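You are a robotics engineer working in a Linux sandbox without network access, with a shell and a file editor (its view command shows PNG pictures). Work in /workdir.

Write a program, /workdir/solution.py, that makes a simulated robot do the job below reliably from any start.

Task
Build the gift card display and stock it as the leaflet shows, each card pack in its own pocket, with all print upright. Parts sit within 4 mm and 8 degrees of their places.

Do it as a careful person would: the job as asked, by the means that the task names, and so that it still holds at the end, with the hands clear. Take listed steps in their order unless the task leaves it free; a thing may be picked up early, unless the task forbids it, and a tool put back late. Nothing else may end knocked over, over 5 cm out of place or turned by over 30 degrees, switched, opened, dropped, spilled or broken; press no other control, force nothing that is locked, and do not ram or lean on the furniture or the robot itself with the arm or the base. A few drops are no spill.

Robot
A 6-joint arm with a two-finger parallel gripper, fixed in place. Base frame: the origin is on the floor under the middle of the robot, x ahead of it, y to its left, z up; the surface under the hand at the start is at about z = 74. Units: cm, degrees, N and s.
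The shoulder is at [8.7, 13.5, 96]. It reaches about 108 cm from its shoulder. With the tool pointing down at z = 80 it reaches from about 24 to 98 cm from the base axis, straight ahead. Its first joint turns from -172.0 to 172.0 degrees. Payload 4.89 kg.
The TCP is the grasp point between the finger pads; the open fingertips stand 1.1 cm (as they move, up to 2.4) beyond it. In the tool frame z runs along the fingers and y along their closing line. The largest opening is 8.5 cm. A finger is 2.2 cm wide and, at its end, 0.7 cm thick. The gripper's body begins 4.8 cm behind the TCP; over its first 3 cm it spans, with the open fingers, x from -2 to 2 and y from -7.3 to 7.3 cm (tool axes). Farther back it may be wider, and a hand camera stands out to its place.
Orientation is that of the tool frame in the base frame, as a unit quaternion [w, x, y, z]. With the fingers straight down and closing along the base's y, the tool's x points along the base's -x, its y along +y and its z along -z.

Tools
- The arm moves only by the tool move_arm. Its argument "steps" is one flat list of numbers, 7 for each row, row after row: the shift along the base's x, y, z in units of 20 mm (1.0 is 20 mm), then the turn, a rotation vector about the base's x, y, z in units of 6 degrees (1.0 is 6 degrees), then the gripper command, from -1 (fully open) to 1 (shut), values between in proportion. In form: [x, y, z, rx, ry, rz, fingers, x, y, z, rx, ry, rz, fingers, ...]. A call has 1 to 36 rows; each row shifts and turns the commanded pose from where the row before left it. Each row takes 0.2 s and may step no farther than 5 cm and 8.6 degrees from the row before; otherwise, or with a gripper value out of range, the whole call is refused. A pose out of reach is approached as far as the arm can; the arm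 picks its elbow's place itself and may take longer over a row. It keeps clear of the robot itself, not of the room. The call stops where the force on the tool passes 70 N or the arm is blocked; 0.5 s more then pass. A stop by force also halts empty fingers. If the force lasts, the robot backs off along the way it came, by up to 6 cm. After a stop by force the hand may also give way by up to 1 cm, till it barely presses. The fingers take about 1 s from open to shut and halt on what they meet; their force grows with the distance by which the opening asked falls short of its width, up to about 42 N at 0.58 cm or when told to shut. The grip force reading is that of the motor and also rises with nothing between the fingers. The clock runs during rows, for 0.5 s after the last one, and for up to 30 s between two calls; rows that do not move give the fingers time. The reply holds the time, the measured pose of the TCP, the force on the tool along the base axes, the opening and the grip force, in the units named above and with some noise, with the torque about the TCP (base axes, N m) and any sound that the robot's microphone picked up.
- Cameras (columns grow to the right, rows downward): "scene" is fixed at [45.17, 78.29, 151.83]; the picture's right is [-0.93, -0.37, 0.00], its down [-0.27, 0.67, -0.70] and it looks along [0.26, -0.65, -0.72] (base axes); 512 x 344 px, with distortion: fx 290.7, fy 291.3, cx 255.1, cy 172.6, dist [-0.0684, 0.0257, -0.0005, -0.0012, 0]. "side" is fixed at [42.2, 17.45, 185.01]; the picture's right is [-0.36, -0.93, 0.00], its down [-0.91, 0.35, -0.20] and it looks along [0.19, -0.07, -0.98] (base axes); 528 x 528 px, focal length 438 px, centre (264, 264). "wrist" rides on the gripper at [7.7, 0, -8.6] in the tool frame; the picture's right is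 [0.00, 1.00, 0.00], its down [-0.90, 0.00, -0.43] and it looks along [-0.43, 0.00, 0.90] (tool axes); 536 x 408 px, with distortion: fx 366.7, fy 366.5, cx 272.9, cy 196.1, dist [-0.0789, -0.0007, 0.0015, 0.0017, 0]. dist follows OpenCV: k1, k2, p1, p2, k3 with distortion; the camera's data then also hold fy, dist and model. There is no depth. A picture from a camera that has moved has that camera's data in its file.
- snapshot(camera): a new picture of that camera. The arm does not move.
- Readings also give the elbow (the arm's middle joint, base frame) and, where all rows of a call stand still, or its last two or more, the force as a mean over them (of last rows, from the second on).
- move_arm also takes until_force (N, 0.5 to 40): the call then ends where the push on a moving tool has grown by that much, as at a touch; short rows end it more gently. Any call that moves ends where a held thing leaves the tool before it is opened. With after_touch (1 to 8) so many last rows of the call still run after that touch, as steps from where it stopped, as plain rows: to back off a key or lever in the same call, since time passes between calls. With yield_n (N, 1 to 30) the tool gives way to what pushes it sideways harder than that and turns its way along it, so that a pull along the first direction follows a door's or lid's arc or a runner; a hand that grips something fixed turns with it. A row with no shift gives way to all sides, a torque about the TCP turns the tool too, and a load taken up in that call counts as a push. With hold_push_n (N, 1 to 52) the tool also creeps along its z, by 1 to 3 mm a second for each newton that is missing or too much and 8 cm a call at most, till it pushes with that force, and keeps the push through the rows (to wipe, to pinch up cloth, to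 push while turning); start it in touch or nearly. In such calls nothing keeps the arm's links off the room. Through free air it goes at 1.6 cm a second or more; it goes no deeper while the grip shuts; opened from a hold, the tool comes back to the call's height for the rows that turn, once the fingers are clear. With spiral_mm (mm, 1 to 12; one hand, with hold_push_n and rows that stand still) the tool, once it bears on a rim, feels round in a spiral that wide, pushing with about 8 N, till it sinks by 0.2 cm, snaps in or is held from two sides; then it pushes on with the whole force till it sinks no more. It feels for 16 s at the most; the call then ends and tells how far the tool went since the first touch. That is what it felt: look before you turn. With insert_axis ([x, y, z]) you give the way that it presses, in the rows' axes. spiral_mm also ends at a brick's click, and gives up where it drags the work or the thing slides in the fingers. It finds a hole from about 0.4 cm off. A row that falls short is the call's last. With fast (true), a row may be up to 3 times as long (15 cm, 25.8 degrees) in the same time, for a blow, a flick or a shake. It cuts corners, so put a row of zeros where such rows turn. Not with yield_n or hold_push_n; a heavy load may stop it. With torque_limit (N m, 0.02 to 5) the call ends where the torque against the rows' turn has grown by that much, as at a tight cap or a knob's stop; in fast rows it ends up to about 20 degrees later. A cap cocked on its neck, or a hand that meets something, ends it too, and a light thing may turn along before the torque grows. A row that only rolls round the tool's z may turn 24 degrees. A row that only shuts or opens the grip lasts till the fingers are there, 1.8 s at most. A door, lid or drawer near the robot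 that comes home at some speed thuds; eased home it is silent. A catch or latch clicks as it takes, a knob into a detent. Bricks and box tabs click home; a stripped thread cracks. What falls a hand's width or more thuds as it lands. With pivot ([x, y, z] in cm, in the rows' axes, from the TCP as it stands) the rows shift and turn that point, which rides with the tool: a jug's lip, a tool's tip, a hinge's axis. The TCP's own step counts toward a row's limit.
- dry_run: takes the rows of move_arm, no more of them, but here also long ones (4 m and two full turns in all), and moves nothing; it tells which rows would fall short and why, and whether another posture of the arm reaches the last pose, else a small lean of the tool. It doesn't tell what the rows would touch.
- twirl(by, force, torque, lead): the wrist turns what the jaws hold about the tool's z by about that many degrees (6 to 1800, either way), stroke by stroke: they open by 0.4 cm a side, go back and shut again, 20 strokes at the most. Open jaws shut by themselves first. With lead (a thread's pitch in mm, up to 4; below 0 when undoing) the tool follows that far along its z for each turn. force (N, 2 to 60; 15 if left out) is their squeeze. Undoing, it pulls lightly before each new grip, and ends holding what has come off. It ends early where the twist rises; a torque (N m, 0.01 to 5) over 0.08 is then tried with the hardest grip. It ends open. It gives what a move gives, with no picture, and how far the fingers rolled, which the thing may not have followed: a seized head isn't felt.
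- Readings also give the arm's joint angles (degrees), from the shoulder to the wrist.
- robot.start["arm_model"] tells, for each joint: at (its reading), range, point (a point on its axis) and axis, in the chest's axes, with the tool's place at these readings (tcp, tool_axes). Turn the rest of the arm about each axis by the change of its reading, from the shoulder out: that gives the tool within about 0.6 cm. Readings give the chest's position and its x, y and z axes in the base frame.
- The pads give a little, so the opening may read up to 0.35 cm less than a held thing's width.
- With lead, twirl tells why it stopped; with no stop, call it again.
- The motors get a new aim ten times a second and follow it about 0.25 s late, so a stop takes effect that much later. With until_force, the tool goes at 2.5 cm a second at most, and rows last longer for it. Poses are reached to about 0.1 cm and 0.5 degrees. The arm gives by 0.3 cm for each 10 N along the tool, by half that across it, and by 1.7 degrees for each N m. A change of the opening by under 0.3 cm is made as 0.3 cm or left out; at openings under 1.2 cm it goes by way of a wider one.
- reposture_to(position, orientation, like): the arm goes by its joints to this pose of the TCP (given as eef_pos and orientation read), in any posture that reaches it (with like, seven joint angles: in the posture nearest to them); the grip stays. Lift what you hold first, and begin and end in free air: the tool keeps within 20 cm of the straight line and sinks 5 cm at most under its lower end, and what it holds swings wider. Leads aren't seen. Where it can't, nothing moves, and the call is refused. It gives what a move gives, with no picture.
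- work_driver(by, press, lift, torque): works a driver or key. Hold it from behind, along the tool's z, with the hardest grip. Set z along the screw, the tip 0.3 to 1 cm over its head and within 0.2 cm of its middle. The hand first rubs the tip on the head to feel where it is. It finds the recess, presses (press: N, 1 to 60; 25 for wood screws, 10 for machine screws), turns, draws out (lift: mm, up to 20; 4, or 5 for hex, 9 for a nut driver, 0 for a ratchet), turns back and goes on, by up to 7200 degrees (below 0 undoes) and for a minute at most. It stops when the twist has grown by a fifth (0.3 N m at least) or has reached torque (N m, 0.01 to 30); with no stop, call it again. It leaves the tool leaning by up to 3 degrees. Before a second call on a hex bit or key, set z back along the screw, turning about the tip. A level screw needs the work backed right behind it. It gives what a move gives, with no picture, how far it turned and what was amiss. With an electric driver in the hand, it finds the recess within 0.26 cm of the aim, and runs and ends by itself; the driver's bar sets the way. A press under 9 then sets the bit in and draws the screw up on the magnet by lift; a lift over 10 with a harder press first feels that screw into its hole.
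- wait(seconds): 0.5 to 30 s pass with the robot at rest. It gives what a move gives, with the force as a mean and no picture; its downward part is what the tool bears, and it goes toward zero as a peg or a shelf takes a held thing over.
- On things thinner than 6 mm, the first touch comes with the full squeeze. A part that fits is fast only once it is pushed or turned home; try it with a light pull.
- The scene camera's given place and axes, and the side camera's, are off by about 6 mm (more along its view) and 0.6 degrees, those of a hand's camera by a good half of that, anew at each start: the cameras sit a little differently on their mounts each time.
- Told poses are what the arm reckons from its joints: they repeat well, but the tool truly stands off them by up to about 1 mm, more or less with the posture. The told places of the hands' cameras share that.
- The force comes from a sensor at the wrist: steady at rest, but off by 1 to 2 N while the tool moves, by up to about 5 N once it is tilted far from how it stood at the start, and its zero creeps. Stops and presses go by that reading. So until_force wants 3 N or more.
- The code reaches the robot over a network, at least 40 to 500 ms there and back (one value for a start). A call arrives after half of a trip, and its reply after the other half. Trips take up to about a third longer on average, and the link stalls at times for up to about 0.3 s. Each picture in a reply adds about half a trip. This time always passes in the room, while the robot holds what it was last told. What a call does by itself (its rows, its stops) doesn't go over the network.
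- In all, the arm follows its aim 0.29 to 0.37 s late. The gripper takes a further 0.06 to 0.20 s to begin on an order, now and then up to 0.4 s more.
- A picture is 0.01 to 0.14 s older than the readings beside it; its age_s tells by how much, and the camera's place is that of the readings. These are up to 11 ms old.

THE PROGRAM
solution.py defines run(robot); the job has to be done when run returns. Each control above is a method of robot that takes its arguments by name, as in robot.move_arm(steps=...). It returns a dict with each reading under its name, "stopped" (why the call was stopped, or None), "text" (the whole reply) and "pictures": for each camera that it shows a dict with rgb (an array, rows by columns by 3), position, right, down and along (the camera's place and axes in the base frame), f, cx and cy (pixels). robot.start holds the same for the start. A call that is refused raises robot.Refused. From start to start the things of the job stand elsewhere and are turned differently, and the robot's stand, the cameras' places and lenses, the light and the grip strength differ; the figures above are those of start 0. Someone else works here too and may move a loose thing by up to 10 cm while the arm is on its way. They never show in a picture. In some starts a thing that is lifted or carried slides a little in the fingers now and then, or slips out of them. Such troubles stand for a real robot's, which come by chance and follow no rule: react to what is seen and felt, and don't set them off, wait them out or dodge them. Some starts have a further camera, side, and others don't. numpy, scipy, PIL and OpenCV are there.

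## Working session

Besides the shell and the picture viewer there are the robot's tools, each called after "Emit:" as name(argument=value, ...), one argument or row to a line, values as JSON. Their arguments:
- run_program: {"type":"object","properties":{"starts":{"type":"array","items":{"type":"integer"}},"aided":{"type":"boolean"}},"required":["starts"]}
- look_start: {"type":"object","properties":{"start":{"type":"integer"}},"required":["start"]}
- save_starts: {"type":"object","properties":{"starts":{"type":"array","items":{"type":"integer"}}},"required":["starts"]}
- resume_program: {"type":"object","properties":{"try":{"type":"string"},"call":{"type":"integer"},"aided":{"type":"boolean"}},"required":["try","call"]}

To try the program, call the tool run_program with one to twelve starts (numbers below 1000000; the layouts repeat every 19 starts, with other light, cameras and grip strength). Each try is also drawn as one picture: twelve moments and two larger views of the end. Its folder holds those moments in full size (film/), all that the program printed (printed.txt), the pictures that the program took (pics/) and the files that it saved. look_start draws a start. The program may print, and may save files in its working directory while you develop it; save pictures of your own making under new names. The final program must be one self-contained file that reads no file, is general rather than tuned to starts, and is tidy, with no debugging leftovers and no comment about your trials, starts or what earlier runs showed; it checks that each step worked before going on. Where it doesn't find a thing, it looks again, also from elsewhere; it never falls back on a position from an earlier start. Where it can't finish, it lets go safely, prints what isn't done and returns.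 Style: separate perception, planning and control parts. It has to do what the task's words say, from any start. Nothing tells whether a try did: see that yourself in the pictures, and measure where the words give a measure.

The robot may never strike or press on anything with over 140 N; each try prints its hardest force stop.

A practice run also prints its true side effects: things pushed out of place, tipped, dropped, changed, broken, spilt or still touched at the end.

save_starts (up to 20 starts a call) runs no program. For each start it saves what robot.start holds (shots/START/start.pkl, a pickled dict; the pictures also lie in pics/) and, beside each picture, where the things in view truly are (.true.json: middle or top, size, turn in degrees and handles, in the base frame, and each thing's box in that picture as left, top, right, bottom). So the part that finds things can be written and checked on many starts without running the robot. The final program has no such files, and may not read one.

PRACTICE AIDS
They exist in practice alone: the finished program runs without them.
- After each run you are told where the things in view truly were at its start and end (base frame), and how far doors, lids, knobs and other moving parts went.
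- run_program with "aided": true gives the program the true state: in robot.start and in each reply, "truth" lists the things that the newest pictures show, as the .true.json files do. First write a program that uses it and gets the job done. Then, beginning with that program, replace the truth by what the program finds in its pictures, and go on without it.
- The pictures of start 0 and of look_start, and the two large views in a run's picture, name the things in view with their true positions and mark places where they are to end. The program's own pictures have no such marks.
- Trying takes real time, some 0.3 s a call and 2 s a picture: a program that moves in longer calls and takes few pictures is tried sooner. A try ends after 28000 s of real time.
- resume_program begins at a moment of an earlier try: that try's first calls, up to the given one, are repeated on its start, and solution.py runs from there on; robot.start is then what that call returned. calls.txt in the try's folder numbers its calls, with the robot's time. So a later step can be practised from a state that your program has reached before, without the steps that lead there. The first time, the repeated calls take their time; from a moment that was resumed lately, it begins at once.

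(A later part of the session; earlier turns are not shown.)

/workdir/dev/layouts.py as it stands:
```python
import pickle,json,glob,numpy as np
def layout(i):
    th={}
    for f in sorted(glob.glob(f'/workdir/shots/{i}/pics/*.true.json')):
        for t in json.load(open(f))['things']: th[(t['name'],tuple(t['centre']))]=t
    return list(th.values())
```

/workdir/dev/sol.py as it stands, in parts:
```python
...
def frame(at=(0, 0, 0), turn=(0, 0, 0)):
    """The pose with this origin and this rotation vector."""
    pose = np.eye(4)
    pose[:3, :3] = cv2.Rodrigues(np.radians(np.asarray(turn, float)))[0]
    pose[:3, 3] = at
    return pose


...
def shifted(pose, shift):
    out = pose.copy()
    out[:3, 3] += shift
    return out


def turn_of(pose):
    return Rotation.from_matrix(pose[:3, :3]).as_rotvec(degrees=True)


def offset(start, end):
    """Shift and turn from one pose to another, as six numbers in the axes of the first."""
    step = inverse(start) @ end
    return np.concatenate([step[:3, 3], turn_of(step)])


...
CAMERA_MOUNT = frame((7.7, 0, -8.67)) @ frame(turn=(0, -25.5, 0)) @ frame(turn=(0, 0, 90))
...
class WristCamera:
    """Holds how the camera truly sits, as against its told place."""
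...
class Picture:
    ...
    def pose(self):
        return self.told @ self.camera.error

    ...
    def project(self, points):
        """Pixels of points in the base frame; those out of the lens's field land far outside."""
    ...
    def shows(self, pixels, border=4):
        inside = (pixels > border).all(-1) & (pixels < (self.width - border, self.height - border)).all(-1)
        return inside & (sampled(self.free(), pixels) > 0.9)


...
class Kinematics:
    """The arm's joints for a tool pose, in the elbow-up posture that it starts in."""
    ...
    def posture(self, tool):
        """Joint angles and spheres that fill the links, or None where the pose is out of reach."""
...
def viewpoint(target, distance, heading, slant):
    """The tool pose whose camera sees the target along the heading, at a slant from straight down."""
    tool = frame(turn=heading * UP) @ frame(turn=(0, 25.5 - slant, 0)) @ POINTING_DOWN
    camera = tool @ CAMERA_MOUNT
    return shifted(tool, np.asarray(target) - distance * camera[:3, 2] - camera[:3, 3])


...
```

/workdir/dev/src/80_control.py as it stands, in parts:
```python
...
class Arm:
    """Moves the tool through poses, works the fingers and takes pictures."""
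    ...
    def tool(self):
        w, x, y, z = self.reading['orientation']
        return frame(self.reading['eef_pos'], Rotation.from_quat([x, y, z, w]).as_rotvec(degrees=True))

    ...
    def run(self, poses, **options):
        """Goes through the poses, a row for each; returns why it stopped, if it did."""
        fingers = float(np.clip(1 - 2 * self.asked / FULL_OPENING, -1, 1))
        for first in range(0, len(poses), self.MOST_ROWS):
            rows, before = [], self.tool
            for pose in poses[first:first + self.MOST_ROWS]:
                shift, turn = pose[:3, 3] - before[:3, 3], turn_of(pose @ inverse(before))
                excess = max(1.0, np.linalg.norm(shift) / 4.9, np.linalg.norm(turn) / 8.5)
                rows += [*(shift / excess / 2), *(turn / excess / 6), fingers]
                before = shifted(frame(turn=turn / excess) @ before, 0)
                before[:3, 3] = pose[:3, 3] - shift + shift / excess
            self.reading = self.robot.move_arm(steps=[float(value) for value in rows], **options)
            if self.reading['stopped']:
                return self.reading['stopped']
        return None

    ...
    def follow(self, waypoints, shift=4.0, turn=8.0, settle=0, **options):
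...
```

View /workdir/view/b.png

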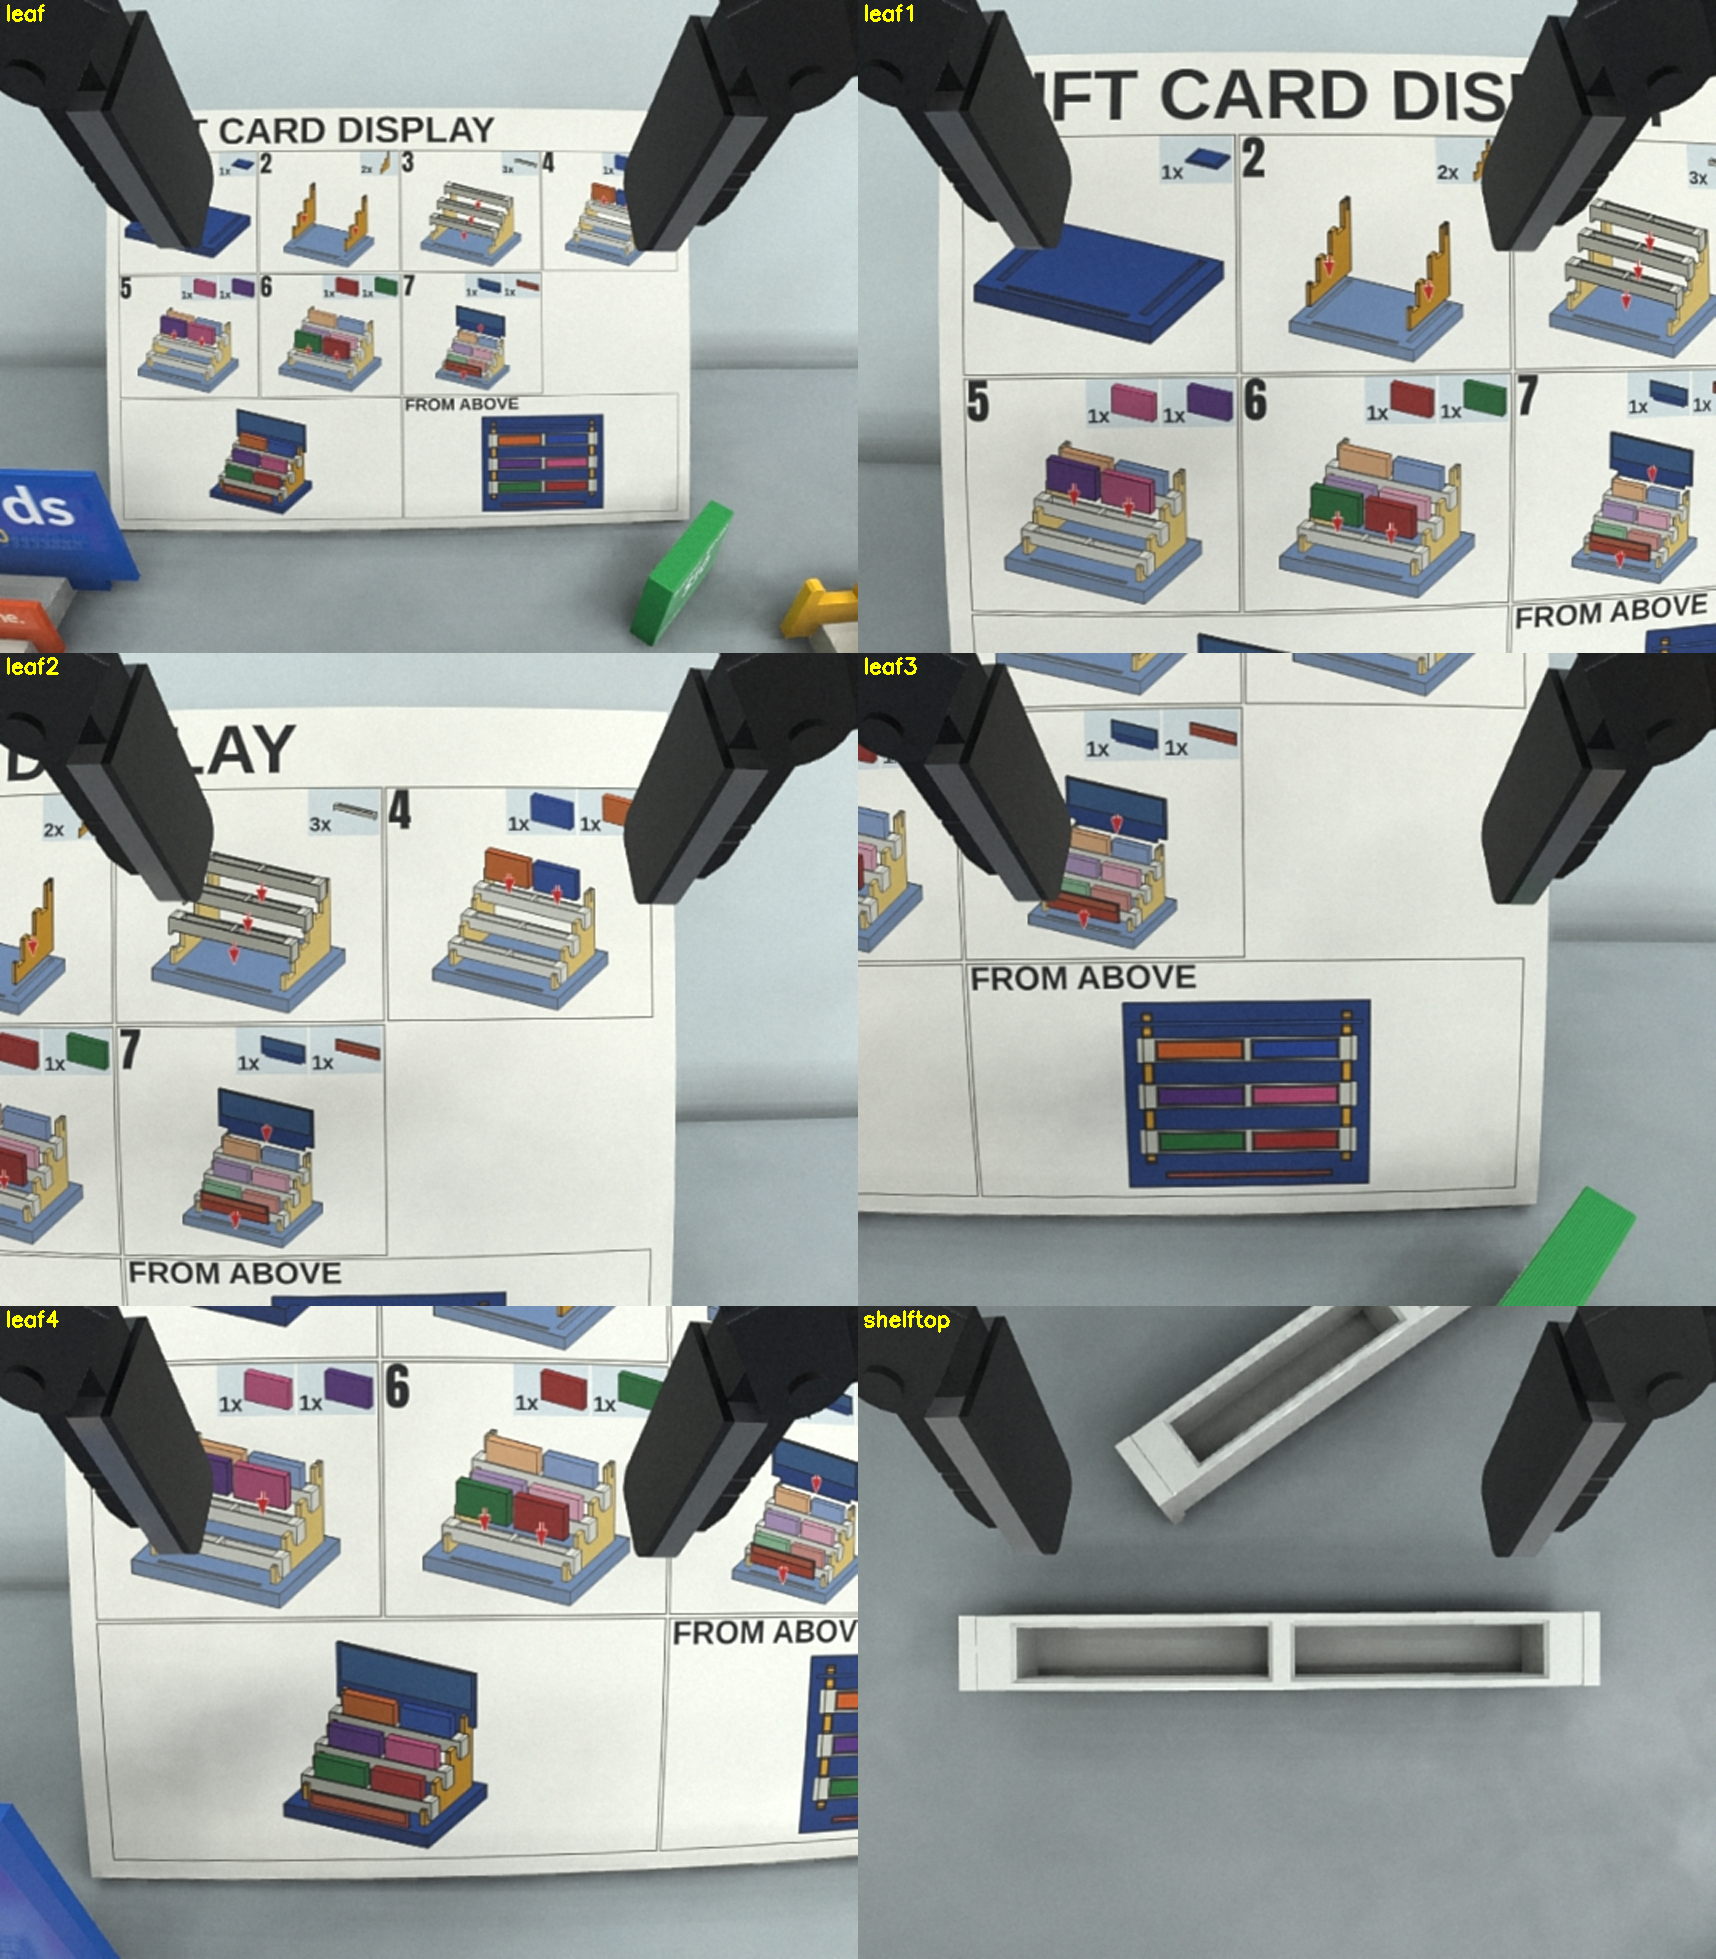

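View /workdir/view/a.png

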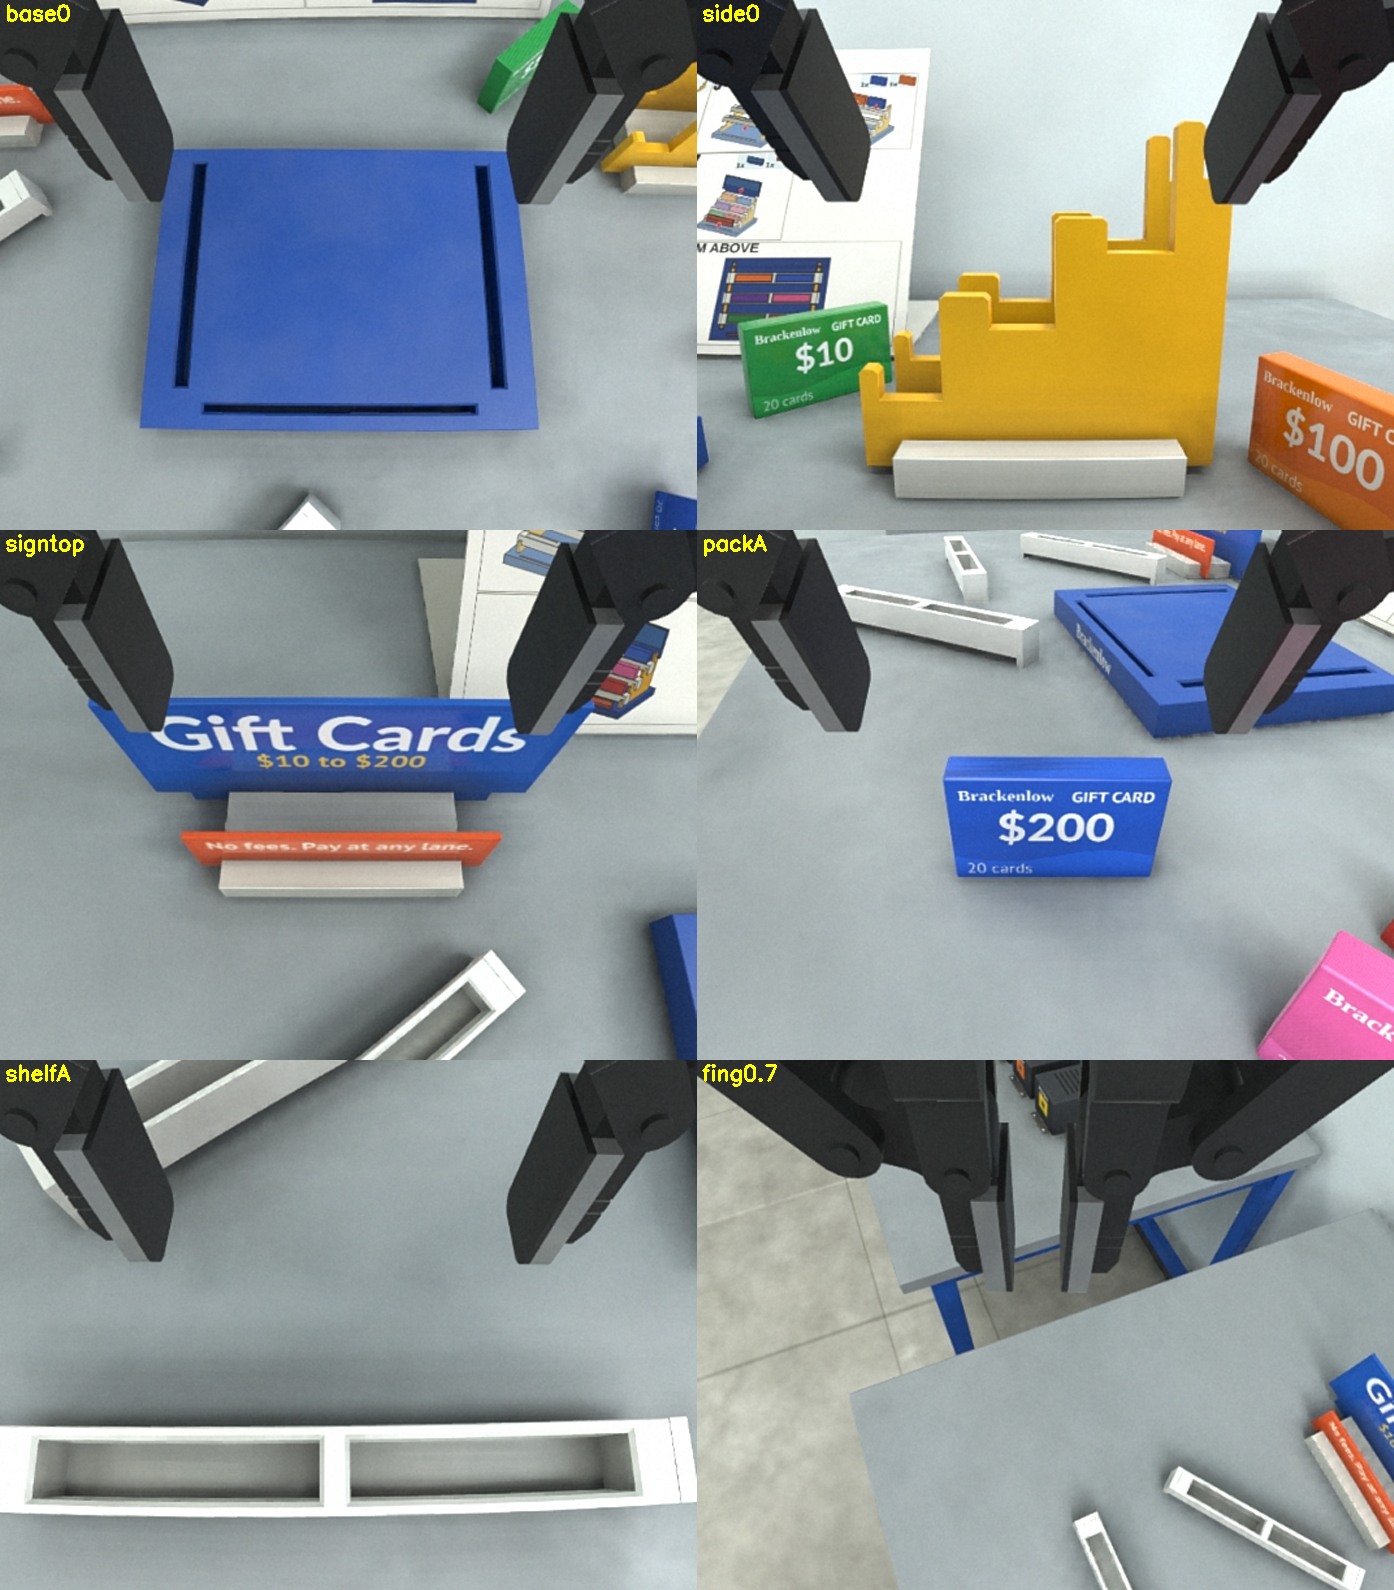

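```bash
cd /workdir/dev && cat > t2.py <<'E'
from lib import *
from layouts import layout
d=pickle.load(open('/workdir/shots/0/start.pkl','rb'))
K=Kinematics(d)
cam=WristCamera(); cam.calibrated=True
V=[((50,2),60,-5,10),((48,38),60,45,12),((78,38),54,65,22),((86,14),56,0,32),((86,-14),56,-15,32),((76,-40),54,-70,22),((46,-42),60,-55,12),((62,-28),52,70,22),((64,20),52,-70,22)]
X=np.stack(np.meshgrid(np.arange(15,115),np.arange(75,-80,-1),indexing='ij'),-1)[::-1]; X=np.concatenate([X,np.full(X.shape[:2]+(1,),78)],-1).astype(float)
cov=np.zeros(X.shape[:2])
for t,dist,h,sl in V:
    T=viewpoint((*t,76),dist,h,sl); p=K.posture(T); print(T[:3,3],p and p[0])
    C=T@CAMERA_MOUNT; data=dict(d['pictures']['wrist']); data.update(position=C[:3,3],right=C[:3,0],down=C[:3,1],along=C[:3,2])
    pic=Picture(data,cam,8.5); cov+=pic.shows(pic.project(X))
im=cv2.applyColorMap((cov*40).astype(np.uint8),cv2.COLORMAP_JET); im=cv2.resize(im,None,fx=6,fy=6,interpolation=0)
c=[]
for i in range(19):
    for t in layout(i):
        cv2.circle(im,(int((75-t['centre'][1])*6),int((114-t['centre'][0])*6)),3,(0,0,0),-1)
        c.append(cov[int(114-t['centre'][0]),int(75-t['centre'][1])])
print(np.bincount(np.array(c,int)))
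cv2.imwrite('/workdir/view/a.png',im)
E
python3 t2.py; python3 - <<'E'
import pickle
for i in range(19):
    d=pickle.load(open(f'/workdir/shots/{i}/start.pkl','rb')); print(i,d['eef_pos'],d['chest position'],d['joint angles'],list(d['pictures']))
E
```

```text
[ 44.704   2.463 124.676] [-14.825  -4.98   76.696  56.433  92.614  -9.475]
[ 43.042  33.042 124.461] [ 28.035   9.028  62.743  58.838  93.906 -16.522]
[ 72.475  26.152 116.944] [ 11.632  33.382  41.867  73.159  92.808 -53.317]
[ 64.956  14.    115.748] [ 0.617  9.834 79.009 95.342 90.07   0.613]
[ 65.674  -8.554 115.748] [-21.279   9.312  79.615  95.389  89.291  -6.239]
[ 71.529 -27.716 116.944] [-34.472  32.77   42.653  72.573  87.967  35.478]
[ 41.978 -36.257 124.461] [-59.848  11.162  60.046  57.754  91.13   -4.714]
[ 57.785 -39.58  115.09 ] [ -48.067   19.64    66.065   87.353   93.088 -118.112]
[ 59.785  31.58  115.09 ] [16.623 15.772 70.737 86.303 86.506 86.617]
[ 0  1  8 65 89 64 37  3]
0 [56.64, 3.67, 99.24] [-0.02, -0.0, 95.99] [-11.1, 3.7, 0.0, 108.7, 112.5, 90.0, -11.1] ['scene', 'wrist', 'side']
1 [54.24, 34.33, 105.84] [0.0, -0.01, 96.0] [22.3, 12.4, 0.0, 88.5, 101.0, 89.9, 22.3] ['scene', 'wrist', 'side']
2 [37.22, -28.05, 107.8] [0.01, 0.01, 95.99] [-60.5, -12.3, 0.0, 110.4, 98.1, 90.0, -60.4] ['scene', 'wrist', 'side']
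3 [43.88, -10.43, 103.84] [0.02, 0.0, 95.98] [-35.3, -15.4, 0.0, 118.6, 103.2, 90.0, -35.3] ['scene', 'wrist', 'side']
4 [38.36, -39.91, 104.52] [0.01, -0.01, 96.01] [-66.1, 2.2, 0.0, 102.1, 104.3, 90.0, -66.0] ['scene', 'wrist', 'side']
5 [53.95, 15.15, 102.53] [-0.0, 0.0, 96.0] [2.0, 1.4, 0.0, 106.0, 107.4, 89.9, 2.1] ['scene', 'wrist', 'side']
6 [47.95, -38.79, 104.75] [-0.0, -0.01, 95.99] [-56.3, 9.9, 0.0, 93.2, 103.2, 90.0, -56.3] ['scene', 'wrist', 'side']
7 [43.31, -27.66, 98.93] [0.0, -0.01, 95.98] [-53.3, -2.2, 0.0, 115.2, 113.0, 90.0, -53.3] ['scene', 'wrist', 'side']
8 [50.78, 13.13, 109.22] [-0.01, 0.01, 96.0] [-0.3, -5.7, 0.0, 102.8, 97.1, 90.0, -0.3] ['scene', 'wrist', 'side']
9 [56.9, -3.88, 99.56] [-0.0, -0.0, 95.98] [-19.6, 3.9, 0.0, 108.0, 111.9, 90.0, -19.6] ['scene', 'wrist', 'side']
10 [47.66, 32.48, 103.43] [-0.02, -0.01, 96.01] [23.2, 4.6, 0.0, 101.3, 105.8, 90.0, 23.2] ['scene', 'wrist', 'side']
11 [47.35, -4.87, 101.55] [-0.01, -0.0, 95.99] [-25.4, -10.6, 0.0, 118.5, 107.7, 90.1, -25.3] ['scene', 'wrist', 'side']
12 [63.98, -7.29, 105.19] [-0.01, 0.0, 96.01] [-20.4, 11.6, 0.0, 90.5, 102.1, 90.0, -20.4] ['scene', 'wrist', 'side']
13 [50.97, 6.25, 107.56] [-0.01, 0.0, 96.0] [-9.3, -7.2, 0.0, 106.6, 99.4, 90.0, -9.3] ['scene', 'wrist', 'side']
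14 [40.23, -18.73, 99.52] [0.01, 0.01, 96.01] [-48.8, -13.8, 0.0, 124.0, 110.3, 90.0, -48.6] ['scene', 'wrist', 'side']
15 [41.46, -34.88, 108.79] [-0.0, -0.01, 96.0] [-60.2, -1.2, 0.0, 99.2, 98.0, 90.0, -60.2] ['scene', 'wrist', 'side']
16 [51.22, -31.49, 101.29] [-0.02, 0.01, 96.01] [-48.9, 8.6, 0.0, 100.1, 108.6, 90.0, -48.9] ['scene', 'wrist', 'side']
17 [43.9, -4.38, 103.78] [0.0, 0.0, 95.99] [-27.1, -17.2, 0.0, 119.9, 102.8, 90.0, -27.2] ['scene', 'wrist', 'side']
18 [52.61, 19.28, 103.96] [-0.01, 0.0, 96.0] [7.1, 1.1, 0.0, 104.2, 105.3, 90.0, 7.1] ['scene', 'wrist', 'side']
```

View /workdir/view/a.png

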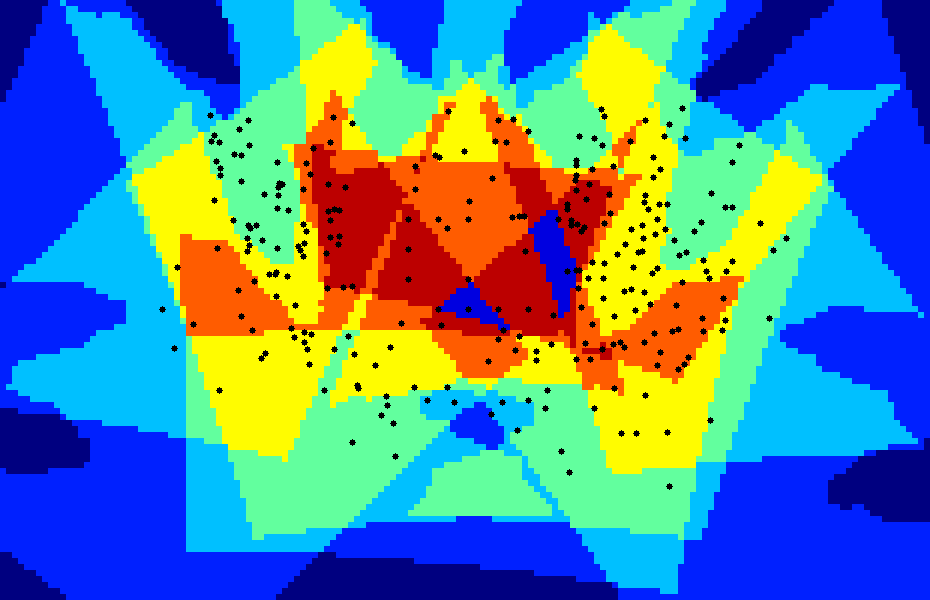

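```bash
cd /workdir/dev && python3 - <<'E'
import re
p='src/80_control.py'; s=open(p).read()
s=s.replace("""                before = shifted(frame(turn=turn / excess) @ before, 0)
                before[:3, 3] = pose[:3, 3] - shift + shift / excess
""","""                before = frame(before[:3, 3] + shift / excess, turn_of(frame(turn=turn / excess) @ before))
""")
open(p,'w').write(s)
E
cat > build.py <<'E'
import glob,sys
src=''.join(open(f).read() for f in sorted(glob.glob('/workdir/dev/src/*.py')))
src=src.rstrip('\n')+'\n'
for f in sys.argv[1:]: src+='\n\n'+open(f'/workdir/dev/{f}').read()
open('/workdir/solution.py','w').write(src)
print(len(src.splitlines()),'lines')
E
cat > f_survey.py <<'E'
import pickle,time
def run(robot):
    K=Kinematics(robot.start); cam=WristCamera(); arm=Arm(robot,K,cam)
    shots=[]; truth={}
    def note(t):
        for x in t or []: truth[x['name']]=x
    note(robot.start.get('truth'))
    def snap(name,T):
        t=time.time()
        st=arm.follow([T],settle=2)
        r=robot.snapshot(camera='wrist'); note(r.get('truth'))
        print(name,st,np.round(offset(T,arm.tool),2),arm.reading['time'],round(time.time()-t,1))
        shots.append((name,r['pictures']['wrist'],r.get('truth'),arm.reading['eef_pos'],arm.reading['orientation'],arm.opening))
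    arm.follow([shifted(arm.tool,UP*(112-arm.tool[2,3]))])
    V=[((44,-2),60,-5,10),((48,38),60,45,12),((78,38),54,65,22),((86,14),56,0,32),((86,-14),56,-15,32),((64,20),52,-70,22),((76,-40),54,-70,22),((46,-42),60,-55,12),((62,-28),52,70,22)]
    for i,(t,dist,h,sl) in enumerate(V): snap(f's{i}',viewpoint((*t,76),dist,h,sl))
    b=truth['display base']['centre']; B=(b[0],b[1],76.6)
    print(truth.keys())
    for i,(d,h,sl) in enumerate([(36,100,15),(36,0,15),(36,-100,15),(34,0,50)]): snap(f'b{i}',viewpoint(B,d,h,sl))
    pickle.dump(shots,open('survey.pkl','wb'))
E
python3 build.py f_survey.py
```

```text
768 lines
```

Emit:
run_program(
  starts=[20,21,22,23],
  aided=true,
)

```text
start 20: the program ran to its end; ended at 52 s after 27 calls; force stops 0; side effects: none; picture: runs/005_start20/film.png
truly, at the start (base frame, cm): stepped side middle [76.7, -25.8, 81.9], turned -99.0 degrees; stepped side middle [81.6, -26.6, 81.9], turned -99.0 degrees; card shelf middle [56.1, 10.0, 75.6], turned -100.0 degrees; card shelf middle [68.6, 29.0, 75.6], turned -87.0 degrees; card shelf middle [76.6, 24.4, 75.6], turned -100.0 degrees; green card pack middle [68.8, -42.8, 76.7], turned 151.0 degrees; red card pack middle [88.8, -2.4, 76.7], turned 76.0 degrees; purple card pack middle [55.4, -14.4, 76.7], turned -97.0 degrees; pink card pack middle [58.8, -37.0, 76.7], turned -112.0 degrees; orange card pack middle [69.0, -21.6, 76.7], turned -98.0 degrees; blue card pack middle [79.5, -45.9, 76.7], turned -122.0 degrees; orange strip middle [85.0, 23.3, 76.8], turned -98.0 degrees; header sign middle [89.2, 22.8, 79.8], turned -98.0 degrees; display base middle [72.5, -3.0, 75.3], turned -90.0 degrees
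truly, at the end (base frame, cm): stepped side middle [76.7, -25.8, 81.9], turned -99.0 degrees; stepped side middle [81.6, -26.6, 81.9], turned -99.0 degrees; card shelf middle [56.1, 10.0, 75.6], turned -100.0 degrees; card shelf middle [68.6, 29.0, 75.6], turned -87.0 degrees; card shelf middle [76.6, 24.4, 75.6], turned -100.0 degrees; green card pack middle [68.8, -42.8, 76.7], turned 151.0 degrees; red card pack middle [88.8, -2.4, 76.7], turned 76.0 degrees; purple card pack middle [55.4, -14.4, 76.7], turned -97.0 degrees; pink card pack middle [58.8, -37.0, 76.7], turned -112.0 degrees; orange card pack middle [69.0, -21.6, 76.7], turned -98.0 degrees; blue card pack middle [79.5, -45.9, 76.7], turned -122.0 degrees; orange strip middle [85.0, 23.3, 76.8], turned -98.0 degrees; header sign middle [89.2, 22.8, 79.8], turned -98.0 degrees; display base middle [72.5, -3.0, 75.3], turned -90.0 degrees; side rack middle [79.2, -26.2, 75.0], turned -99.0 degrees; sign rack middle [87.2, 23.0, 75.0], turned -98.0 degrees
s0 None [-0.05 -0.01  0.07 -0.    0.14 -0.03] 3.8 2.1
s1 None [ 0.03 -0.01  0.07  0.06 -0.17  0.14] 7.3 2.6
s2 None [ 0.11 -0.06 -0.09  0.11 -0.04 -0.25] 10.6 2.5
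s3 None [-0.05  0.14  0.04 -0.33  0.08  0.25] 14.2 2.8
s4 None [ 0.02 -0.03  0.04  0.05  0.01 -0.38] 17.1 2.3
s5 None [ 0.01  0.01 -0.03  0.01  0.12  0.21] 20.9 2.7
s6 None [-0.07 -0.1   0.03 -0.05  0.03  0.21] 25.9 3.0
s7 None [ 0.04 -0.01  0.07  0.24 -0.15 -0.19] 29.1 2.7
s8 None [ 0.12 -0.06  0.03 -0.06 -0.04  0.46] 34.4 3.9
dict_keys(['stepped side', 'card shelf', 'green card pack', 'red card pack', 'purple card pack', 'pink card pack', 'orange card pack', 'blue card pack', 'orange strip', 'header sign', 'display base', 'sign rack', 'side rack'])
b0 None [ 0.01 -0.06 -0.03  0.02  0.01 -0.43] 38.1 2.4
b1 None [ 0.    0.04 -0.    0.23  0.28  0.02] 42.8 3.1
b2 None [ 0.1  -0.02  0.02 -0.24 -0.22 -0.  ] 47.4 3.3
b3 None [-0.03 -0.04 -0.02 -0.14  0.13 -0.09] 52.3 3.3

start 21: the program ran to its end; ended at 68 s after 27 calls; force stops 0; side effects: none; picture: runs/005_start21/film.png
truly, at the start (base frame, cm): stepped side middle [91.0, -24.0, 81.9], turned -105.0 degrees; stepped side middle [95.8, -25.3, 81.9], turned -105.0 degrees; card shelf middle [55.1, 30.8, 75.6], turned -150.0 degrees; card shelf middle [60.1, 8.1, 75.6], turned -103.0 degrees; card shelf middle [73.1, 33.5, 75.6], turned -73.0 degrees; green card pack middle [78.0, -11.5, 76.7], turned -151.0 degrees; red card pack middle [93.4, 16.3, 76.7], turned -113.0 degrees; purple card pack middle [59.0, -8.9, 76.7], turned 122.0 degrees; pink card pack middle [77.3, -20.3, 76.7], turned 105.0 degrees; orange card pack middle [90.2, -9.4, 76.7], turned -98.0 degrees; blue card pack middle [49.2, -27.4, 76.7], turned 98.0 degrees; orange strip middle [90.4, 39.7, 76.8], turned -86.0 degrees; header sign middle [94.7, 40.0, 79.8], turned -86.0 degrees
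truly, at the end (base frame, cm): stepped side middle [91.0, -24.0, 81.9], turned -105.0 degrees; stepped side middle [95.8, -25.3, 81.9], turned -105.0 degrees; card shelf middle [55.1, 30.8, 75.6], turned -150.0 degrees; card shelf middle [60.1, 8.1, 75.6], turned -103.0 degrees; card shelf middle [73.1, 33.5, 75.6], turned -73.0 degrees; green card pack middle [78.0, -11.5, 76.7], turned -151.0 degrees; red card pack middle [93.4, 16.3, 76.7], turned -113.0 degrees; purple card pack middle [59.0, -8.9, 76.7], turned 122.0 degrees; pink card pack middle [77.3, -20.3, 76.7], turned 105.0 degrees; orange card pack middle [90.2, -9.4, 76.7], turned -98.0 degrees; blue card pack middle [49.2, -27.4, 76.7], turned 98.0 degrees; orange strip middle [90.4, 39.7, 76.8], turned -86.0 degrees; header sign middle [94.7, 40.0, 79.8], turned -86.0 degrees; display base middle [77.5, 7.0, 75.3], turned -90.0 degrees
s0 None [ 0.03 -0.02  0.07 -0.    0.14 -0.03] 6.0 3.7
s1 None [-0.01 -0.02  0.03 -0.04  0.05  0.23] 10.4 3.5
s2 None [ 0.06 -0.16  0.02  0.02 -0.1  -0.41] 14.7 3.2
s3 None [ 0.03  0.12 -0.04  0.11  0.08 -0.12] 19.4 3.1
s4 None [-0.01 -0.03  0.04 -0.07 -0.2   0.08] 23.2 2.6
s5 None [ 0.01 -0.04  0.07  0.08  0.22  0.28] 28.1 3.2
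s6 None [-0.08  0.06 -0.05 -0.29  0.07 -0.31] 34.0 3.7
s7 None [ 0.    0.03  0.09  0.23 -0.05  0.32] 38.3 2.7
s8 None [ 0.04 -0.05  0.05  0.18 -0.16 -0.11] 44.5 3.7
dict_keys(['stepped side', 'card shelf', 'green card pack', 'red card pack', 'purple card pack', 'pink card pack', 'orange card pack', 'blue card pack', 'orange strip', 'header sign', 'display base'])
b0 None [-0.01 -0.08 -0.01 -0.26 -0.1  -0.04] 49.8 3.2
b1 None [ 0.13  0.05 -0.    0.12  0.17 -0.1 ] 55.4 3.9
b2 None [ 0.06  0.03  0.06  0.07 -0.25  0.1 ] 61.1 3.6
b3 None [-0.06 -0.03  0.02 -0.22  0.26  0.05] 66.8 3.7

start 22: the program ran to its end; ended at 55 s after 27 calls; force stops 0; side effects: none; picture: runs/005_start22/film.png
truly, at the start (base frame, cm): stepped side middle [70.6, -42.3, 81.9], turned -73.0 degrees; stepped side middle [75.4, -40.8, 81.9], turned -73.0 degrees; card shelf middle [40.2, 16.3, 75.6], turned -98.0 degrees; card shelf middle [55.0, 16.0, 75.6], turned -125.0 degrees; card shelf middle [66.0, 20.5, 75.6], turned -88.0 degrees; green card pack middle [62.3, -30.9, 76.7], turned 123.0 degrees; red card pack middle [91.2, -35.7, 76.7], turned 79.0 degrees; purple card pack middle [76.6, -21.3, 76.7], turned 78.0 degrees; pink card pack middle [33.0, -36.6, 76.7], turned 136.0 degrees; orange card pack middle [53.1, -34.6, 76.7], turned 3.0 degrees; blue card pack middle [60.9, -53.2, 76.7], turned -28.0 degrees; orange strip middle [73.2, 18.6, 76.8], turned -73.0 degrees; header sign middle [77.3, 19.9, 79.8], turned -73.0 degrees; display base middle [62.5, -8.0, 75.3], turned -90.0 degrees; leaflet middle [93.7, -2.8, 87.3], turned -91.0 degrees
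truly, at the end (base frame, cm): stepped side middle [70.6, -42.3, 81.9], turned -73.0 degrees; stepped side middle [75.4, -40.8, 81.9], turned -73.0 degrees; card shelf middle [40.2, 16.3, 75.6], turned -98.0 degrees; card shelf middle [55.0, 16.0, 75.6], turned -125.0 degrees; card shelf middle [66.0, 20.5, 75.6], turned -88.0 degrees; green card pack middle [62.3, -30.9, 76.7], turned 123.0 degrees; red card pack middle [91.2, -35.7, 76.7], turned 79.0 degrees; purple card pack middle [76.6, -21.3, 76.7], turned 78.0 degrees; pink card pack middle [33.0, -36.6, 76.7], turned 136.0 degrees; orange card pack middle [53.1, -34.6, 76.7], turned 3.0 degrees; blue card pack middle [60.9, -53.2, 76.7], turned -28.0 degrees; orange strip middle [73.2, 18.6, 76.8], turned -73.0 degrees; header sign middle [77.3, 19.9, 79.8], turned -73.0 degrees; display base middle [62.5, -8.0, 75.3], turned -90.0 degrees; sign rack middle [75.3, 19.3, 75.0], turned -73.0 degrees
s0 None [-0.01 -0.06  0.04 -0.14 -0.08  0.07] 4.4 2.3
s1 None [-0.02  0.08 -0.03  0.37 -0.04  0.18] 8.1 2.8
s2 None [ 0.02 -0.04 -0.04 -0.01  0.16 -0.25] 11.5 3.2
s3 None [-0.03  0.07  0.01 -0.23  0.19  0.01] 15.4 2.8
s4 None [ 0.06 -0.03 -0.02  0.05 -0.1  -0.15] 18.4 2.3
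s5 None [-0.    0.05 -0.04 -0.18 -0.16  0.11] 22.5 2.6
s6 None [-0.08 -0.07  0.03 -0.12 -0.06  0.11] 27.5 3.3
s7 None [ 0.01  0.01  0.06  0.3   0.21 -0.18] 30.9 2.5
s8 None [ 0.05 -0.06  0.04 -0.23 -0.17 -0.12] 36.4 3.5
dict_keys(['stepped side', 'card shelf', 'green card pack', 'red card pack', 'purple card pack', 'pink card pack', 'orange card pack', 'blue card pack', 'orange strip', 'header sign', 'display base', 'leaflet', 'sign rack', 'side rack'])
b0 None [-0.01  0.01  0.02  0.2  -0.05  0.32] 39.9 2.3
b1 None [-0.    0.01  0.03 -0.09  0.05 -0.24] 44.7 3.2
b2 None [0.05 0.   0.02 0.02 0.16 0.18] 49.6 3.2
b3 None [-0.07 -0.03  0.01  0.    0.13  0.  ] 54.6 3.4

start 23: the program ran to its end; ended at 54 s after 27 calls; force stops 0; side effects: none; picture: runs/005_start23/film.png
truly, at the start (base frame, cm): stepped side middle [90.9, -39.3, 81.9], turned -84.0 degrees; stepped side middle [95.9, -38.7, 81.9], turned -84.0 degrees; card shelf middle [56.9, 24.2, 75.6], turned 67.0 degrees; card shelf middle [73.0, 25.3, 75.6], turned 92.0 degrees; card shelf middle [82.8, 17.5, 75.6], turned -93.0 degrees; green card pack middle [56.0, -29.0, 76.7], turned 98.0 degrees; red card pack middle [73.9, -37.5, 76.7], turned 4.0 degrees; purple card pack middle [94.1, -10.6, 76.7], turned -16.0 degrees; pink card pack middle [76.6, -51.8, 76.7], turned -107.0 degrees; orange card pack middle [71.6, -27.9, 76.7], turned -128.0 degrees; blue card pack middle [61.0, -42.1, 76.7], turned -4.0 degrees; orange strip middle [90.2, 19.9, 76.8], turned -96.0 degrees; header sign middle [94.5, 19.4, 79.8], turned -96.0 degrees; display base middle [77.5, -8.0, 75.3], turned -90.0 degrees
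truly, at the end (base frame, cm): stepped side middle [90.9, -39.3, 81.9], turned -84.0 degrees; stepped side middle [95.9, -38.7, 81.9], turned -84.0 degrees; card shelf middle [56.9, 24.2, 75.6], turned 67.0 degrees; card shelf middle [73.0, 25.3, 75.6], turned 92.0 degrees; card shelf middle [82.8, 17.5, 75.6], turned -93.0 degrees; green card pack middle [56.0, -29.0, 76.7], turned 98.0 degrees; red card pack middle [73.9, -37.5, 76.7], turned 4.0 degrees; purple card pack middle [94.1, -10.6, 76.7], turned -16.0 degrees; pink card pack middle [76.6, -51.8, 76.7], turned -107.0 degrees; orange card pack middle [71.6, -27.9, 76.7], turned -128.0 degrees; blue card pack middle [61.0, -42.1, 76.7], turned -4.0 degrees; orange strip middle [90.2, 19.9, 76.8], turned -96.0 degrees; header sign middle [94.5, 19.4, 79.8], turned -96.0 degrees; display base middle [77.5, -8.0, 75.3], turned -90.0 degrees
s0 None [ 0.    0.02 -0.11 -0.1   0.15 -0.16] 5.0 2.6
s1 None [-0.02 -0.02  0.06 -0.11 -0.1   0.23] 8.6 2.6
s2 None [-0.   -0.01 -0.04 -0.06 -0.    0.16] 11.9 2.8
s3 None [-0.    0.06 -0.    0.32  0.08 -0.36] 15.6 2.6
s4 None [-0.08  0.01  0.01  0.08  0.13 -0.04] 18.5 2.3
s5 None [-0.01 -0.03  0.02 -0.12 -0.06  0.11] 22.4 2.4
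s6 None [ 0.1   0.09 -0.02 -0.05  0.03  0.11] 27.3 3.1
s7 None [ 0.02 -0.03 -0.03 -0.11 -0.09 -0.23] 30.6 2.3
s8 None [-0.14 -0.03 -0.07  0.08 -0.22  0.05] 35.9 3.5
dict_keys(['stepped side', 'card shelf', 'green card pack', 'red card pack', 'purple card pack', 'pink card pack', 'orange card pack', 'blue card pack', 'orange strip', 'header sign', 'display base'])
b0 None [0.01 0.02 0.01 0.28 0.2  0.08] 39.6 2.6
b1 None [ 0.03  0.01 -0.01 -0.09 -0.17 -0.24] 44.3 3.3
b2 None [-0.02 -0.05  0.03 -0.22  0.27  0.25] 49.0 3.0
b3 None [ 0.05  0.06 -0.01  0.22 -0.32 -0.05] 53.9 3.2
```

```bash
cd /workdir; ls runs; cat runs/*start20/printed.txt
```

```text
002_start0
003_start0
004_start0
005_start20
005_start21
005_start22
005_start23
s0 None [-0.05 -0.01  0.07 -0.    0.14 -0.03] 3.8 2.1
s1 None [ 0.03 -0.01  0.07  0.06 -0.17  0.14] 7.3 2.6
s2 None [ 0.11 -0.06 -0.09  0.11 -0.04 -0.25] 10.6 2.5
s3 None [-0.05  0.14  0.04 -0.33  0.08  0.25] 14.2 2.8
s4 None [ 0.02 -0.03  0.04  0.05  0.01 -0.38] 17.1 2.3
s5 None [ 0.01  0.01 -0.03  0.01  0.12  0.21] 20.9 2.7
s6 None [-0.07 -0.1   0.03 -0.05  0.03  0.21] 25.9 3.0
s7 None [ 0.04 -0.01  0.07  0.24 -0.15 -0.19] 29.1 2.7
s8 None [ 0.12 -0.06  0.03 -0.06 -0.04  0.46] 34.4 3.9
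dict_keys(['stepped side', 'card shelf', 'green card pack', 'red card pack', 'purple card pack', 'pink card pack', 'orange card pack', 'blue card pack', 'orange strip', 'header sign', 'display base', 'sign rack', 'side rack'])
b0 None [ 0.01 -0.06 -0.03  0.02  0.01 -0.43] 38.1 2.4
b1 None [ 0.    0.04 -0.    0.23  0.28  0.02] 42.8 3.1
b2 None [ 0.1  -0.02  0.02 -0.24 -0.22 -0.  ] 47.4 3.3
b3 None [-0.03 -0.04 -0.02 -0.14  0.13 -0.09] 52.3 3.3
```

```bash
cd /workdir/dev && sed -i '/print(/d' f_survey.py && python3 build.py f_survey.py
```

```text
766 lines
```

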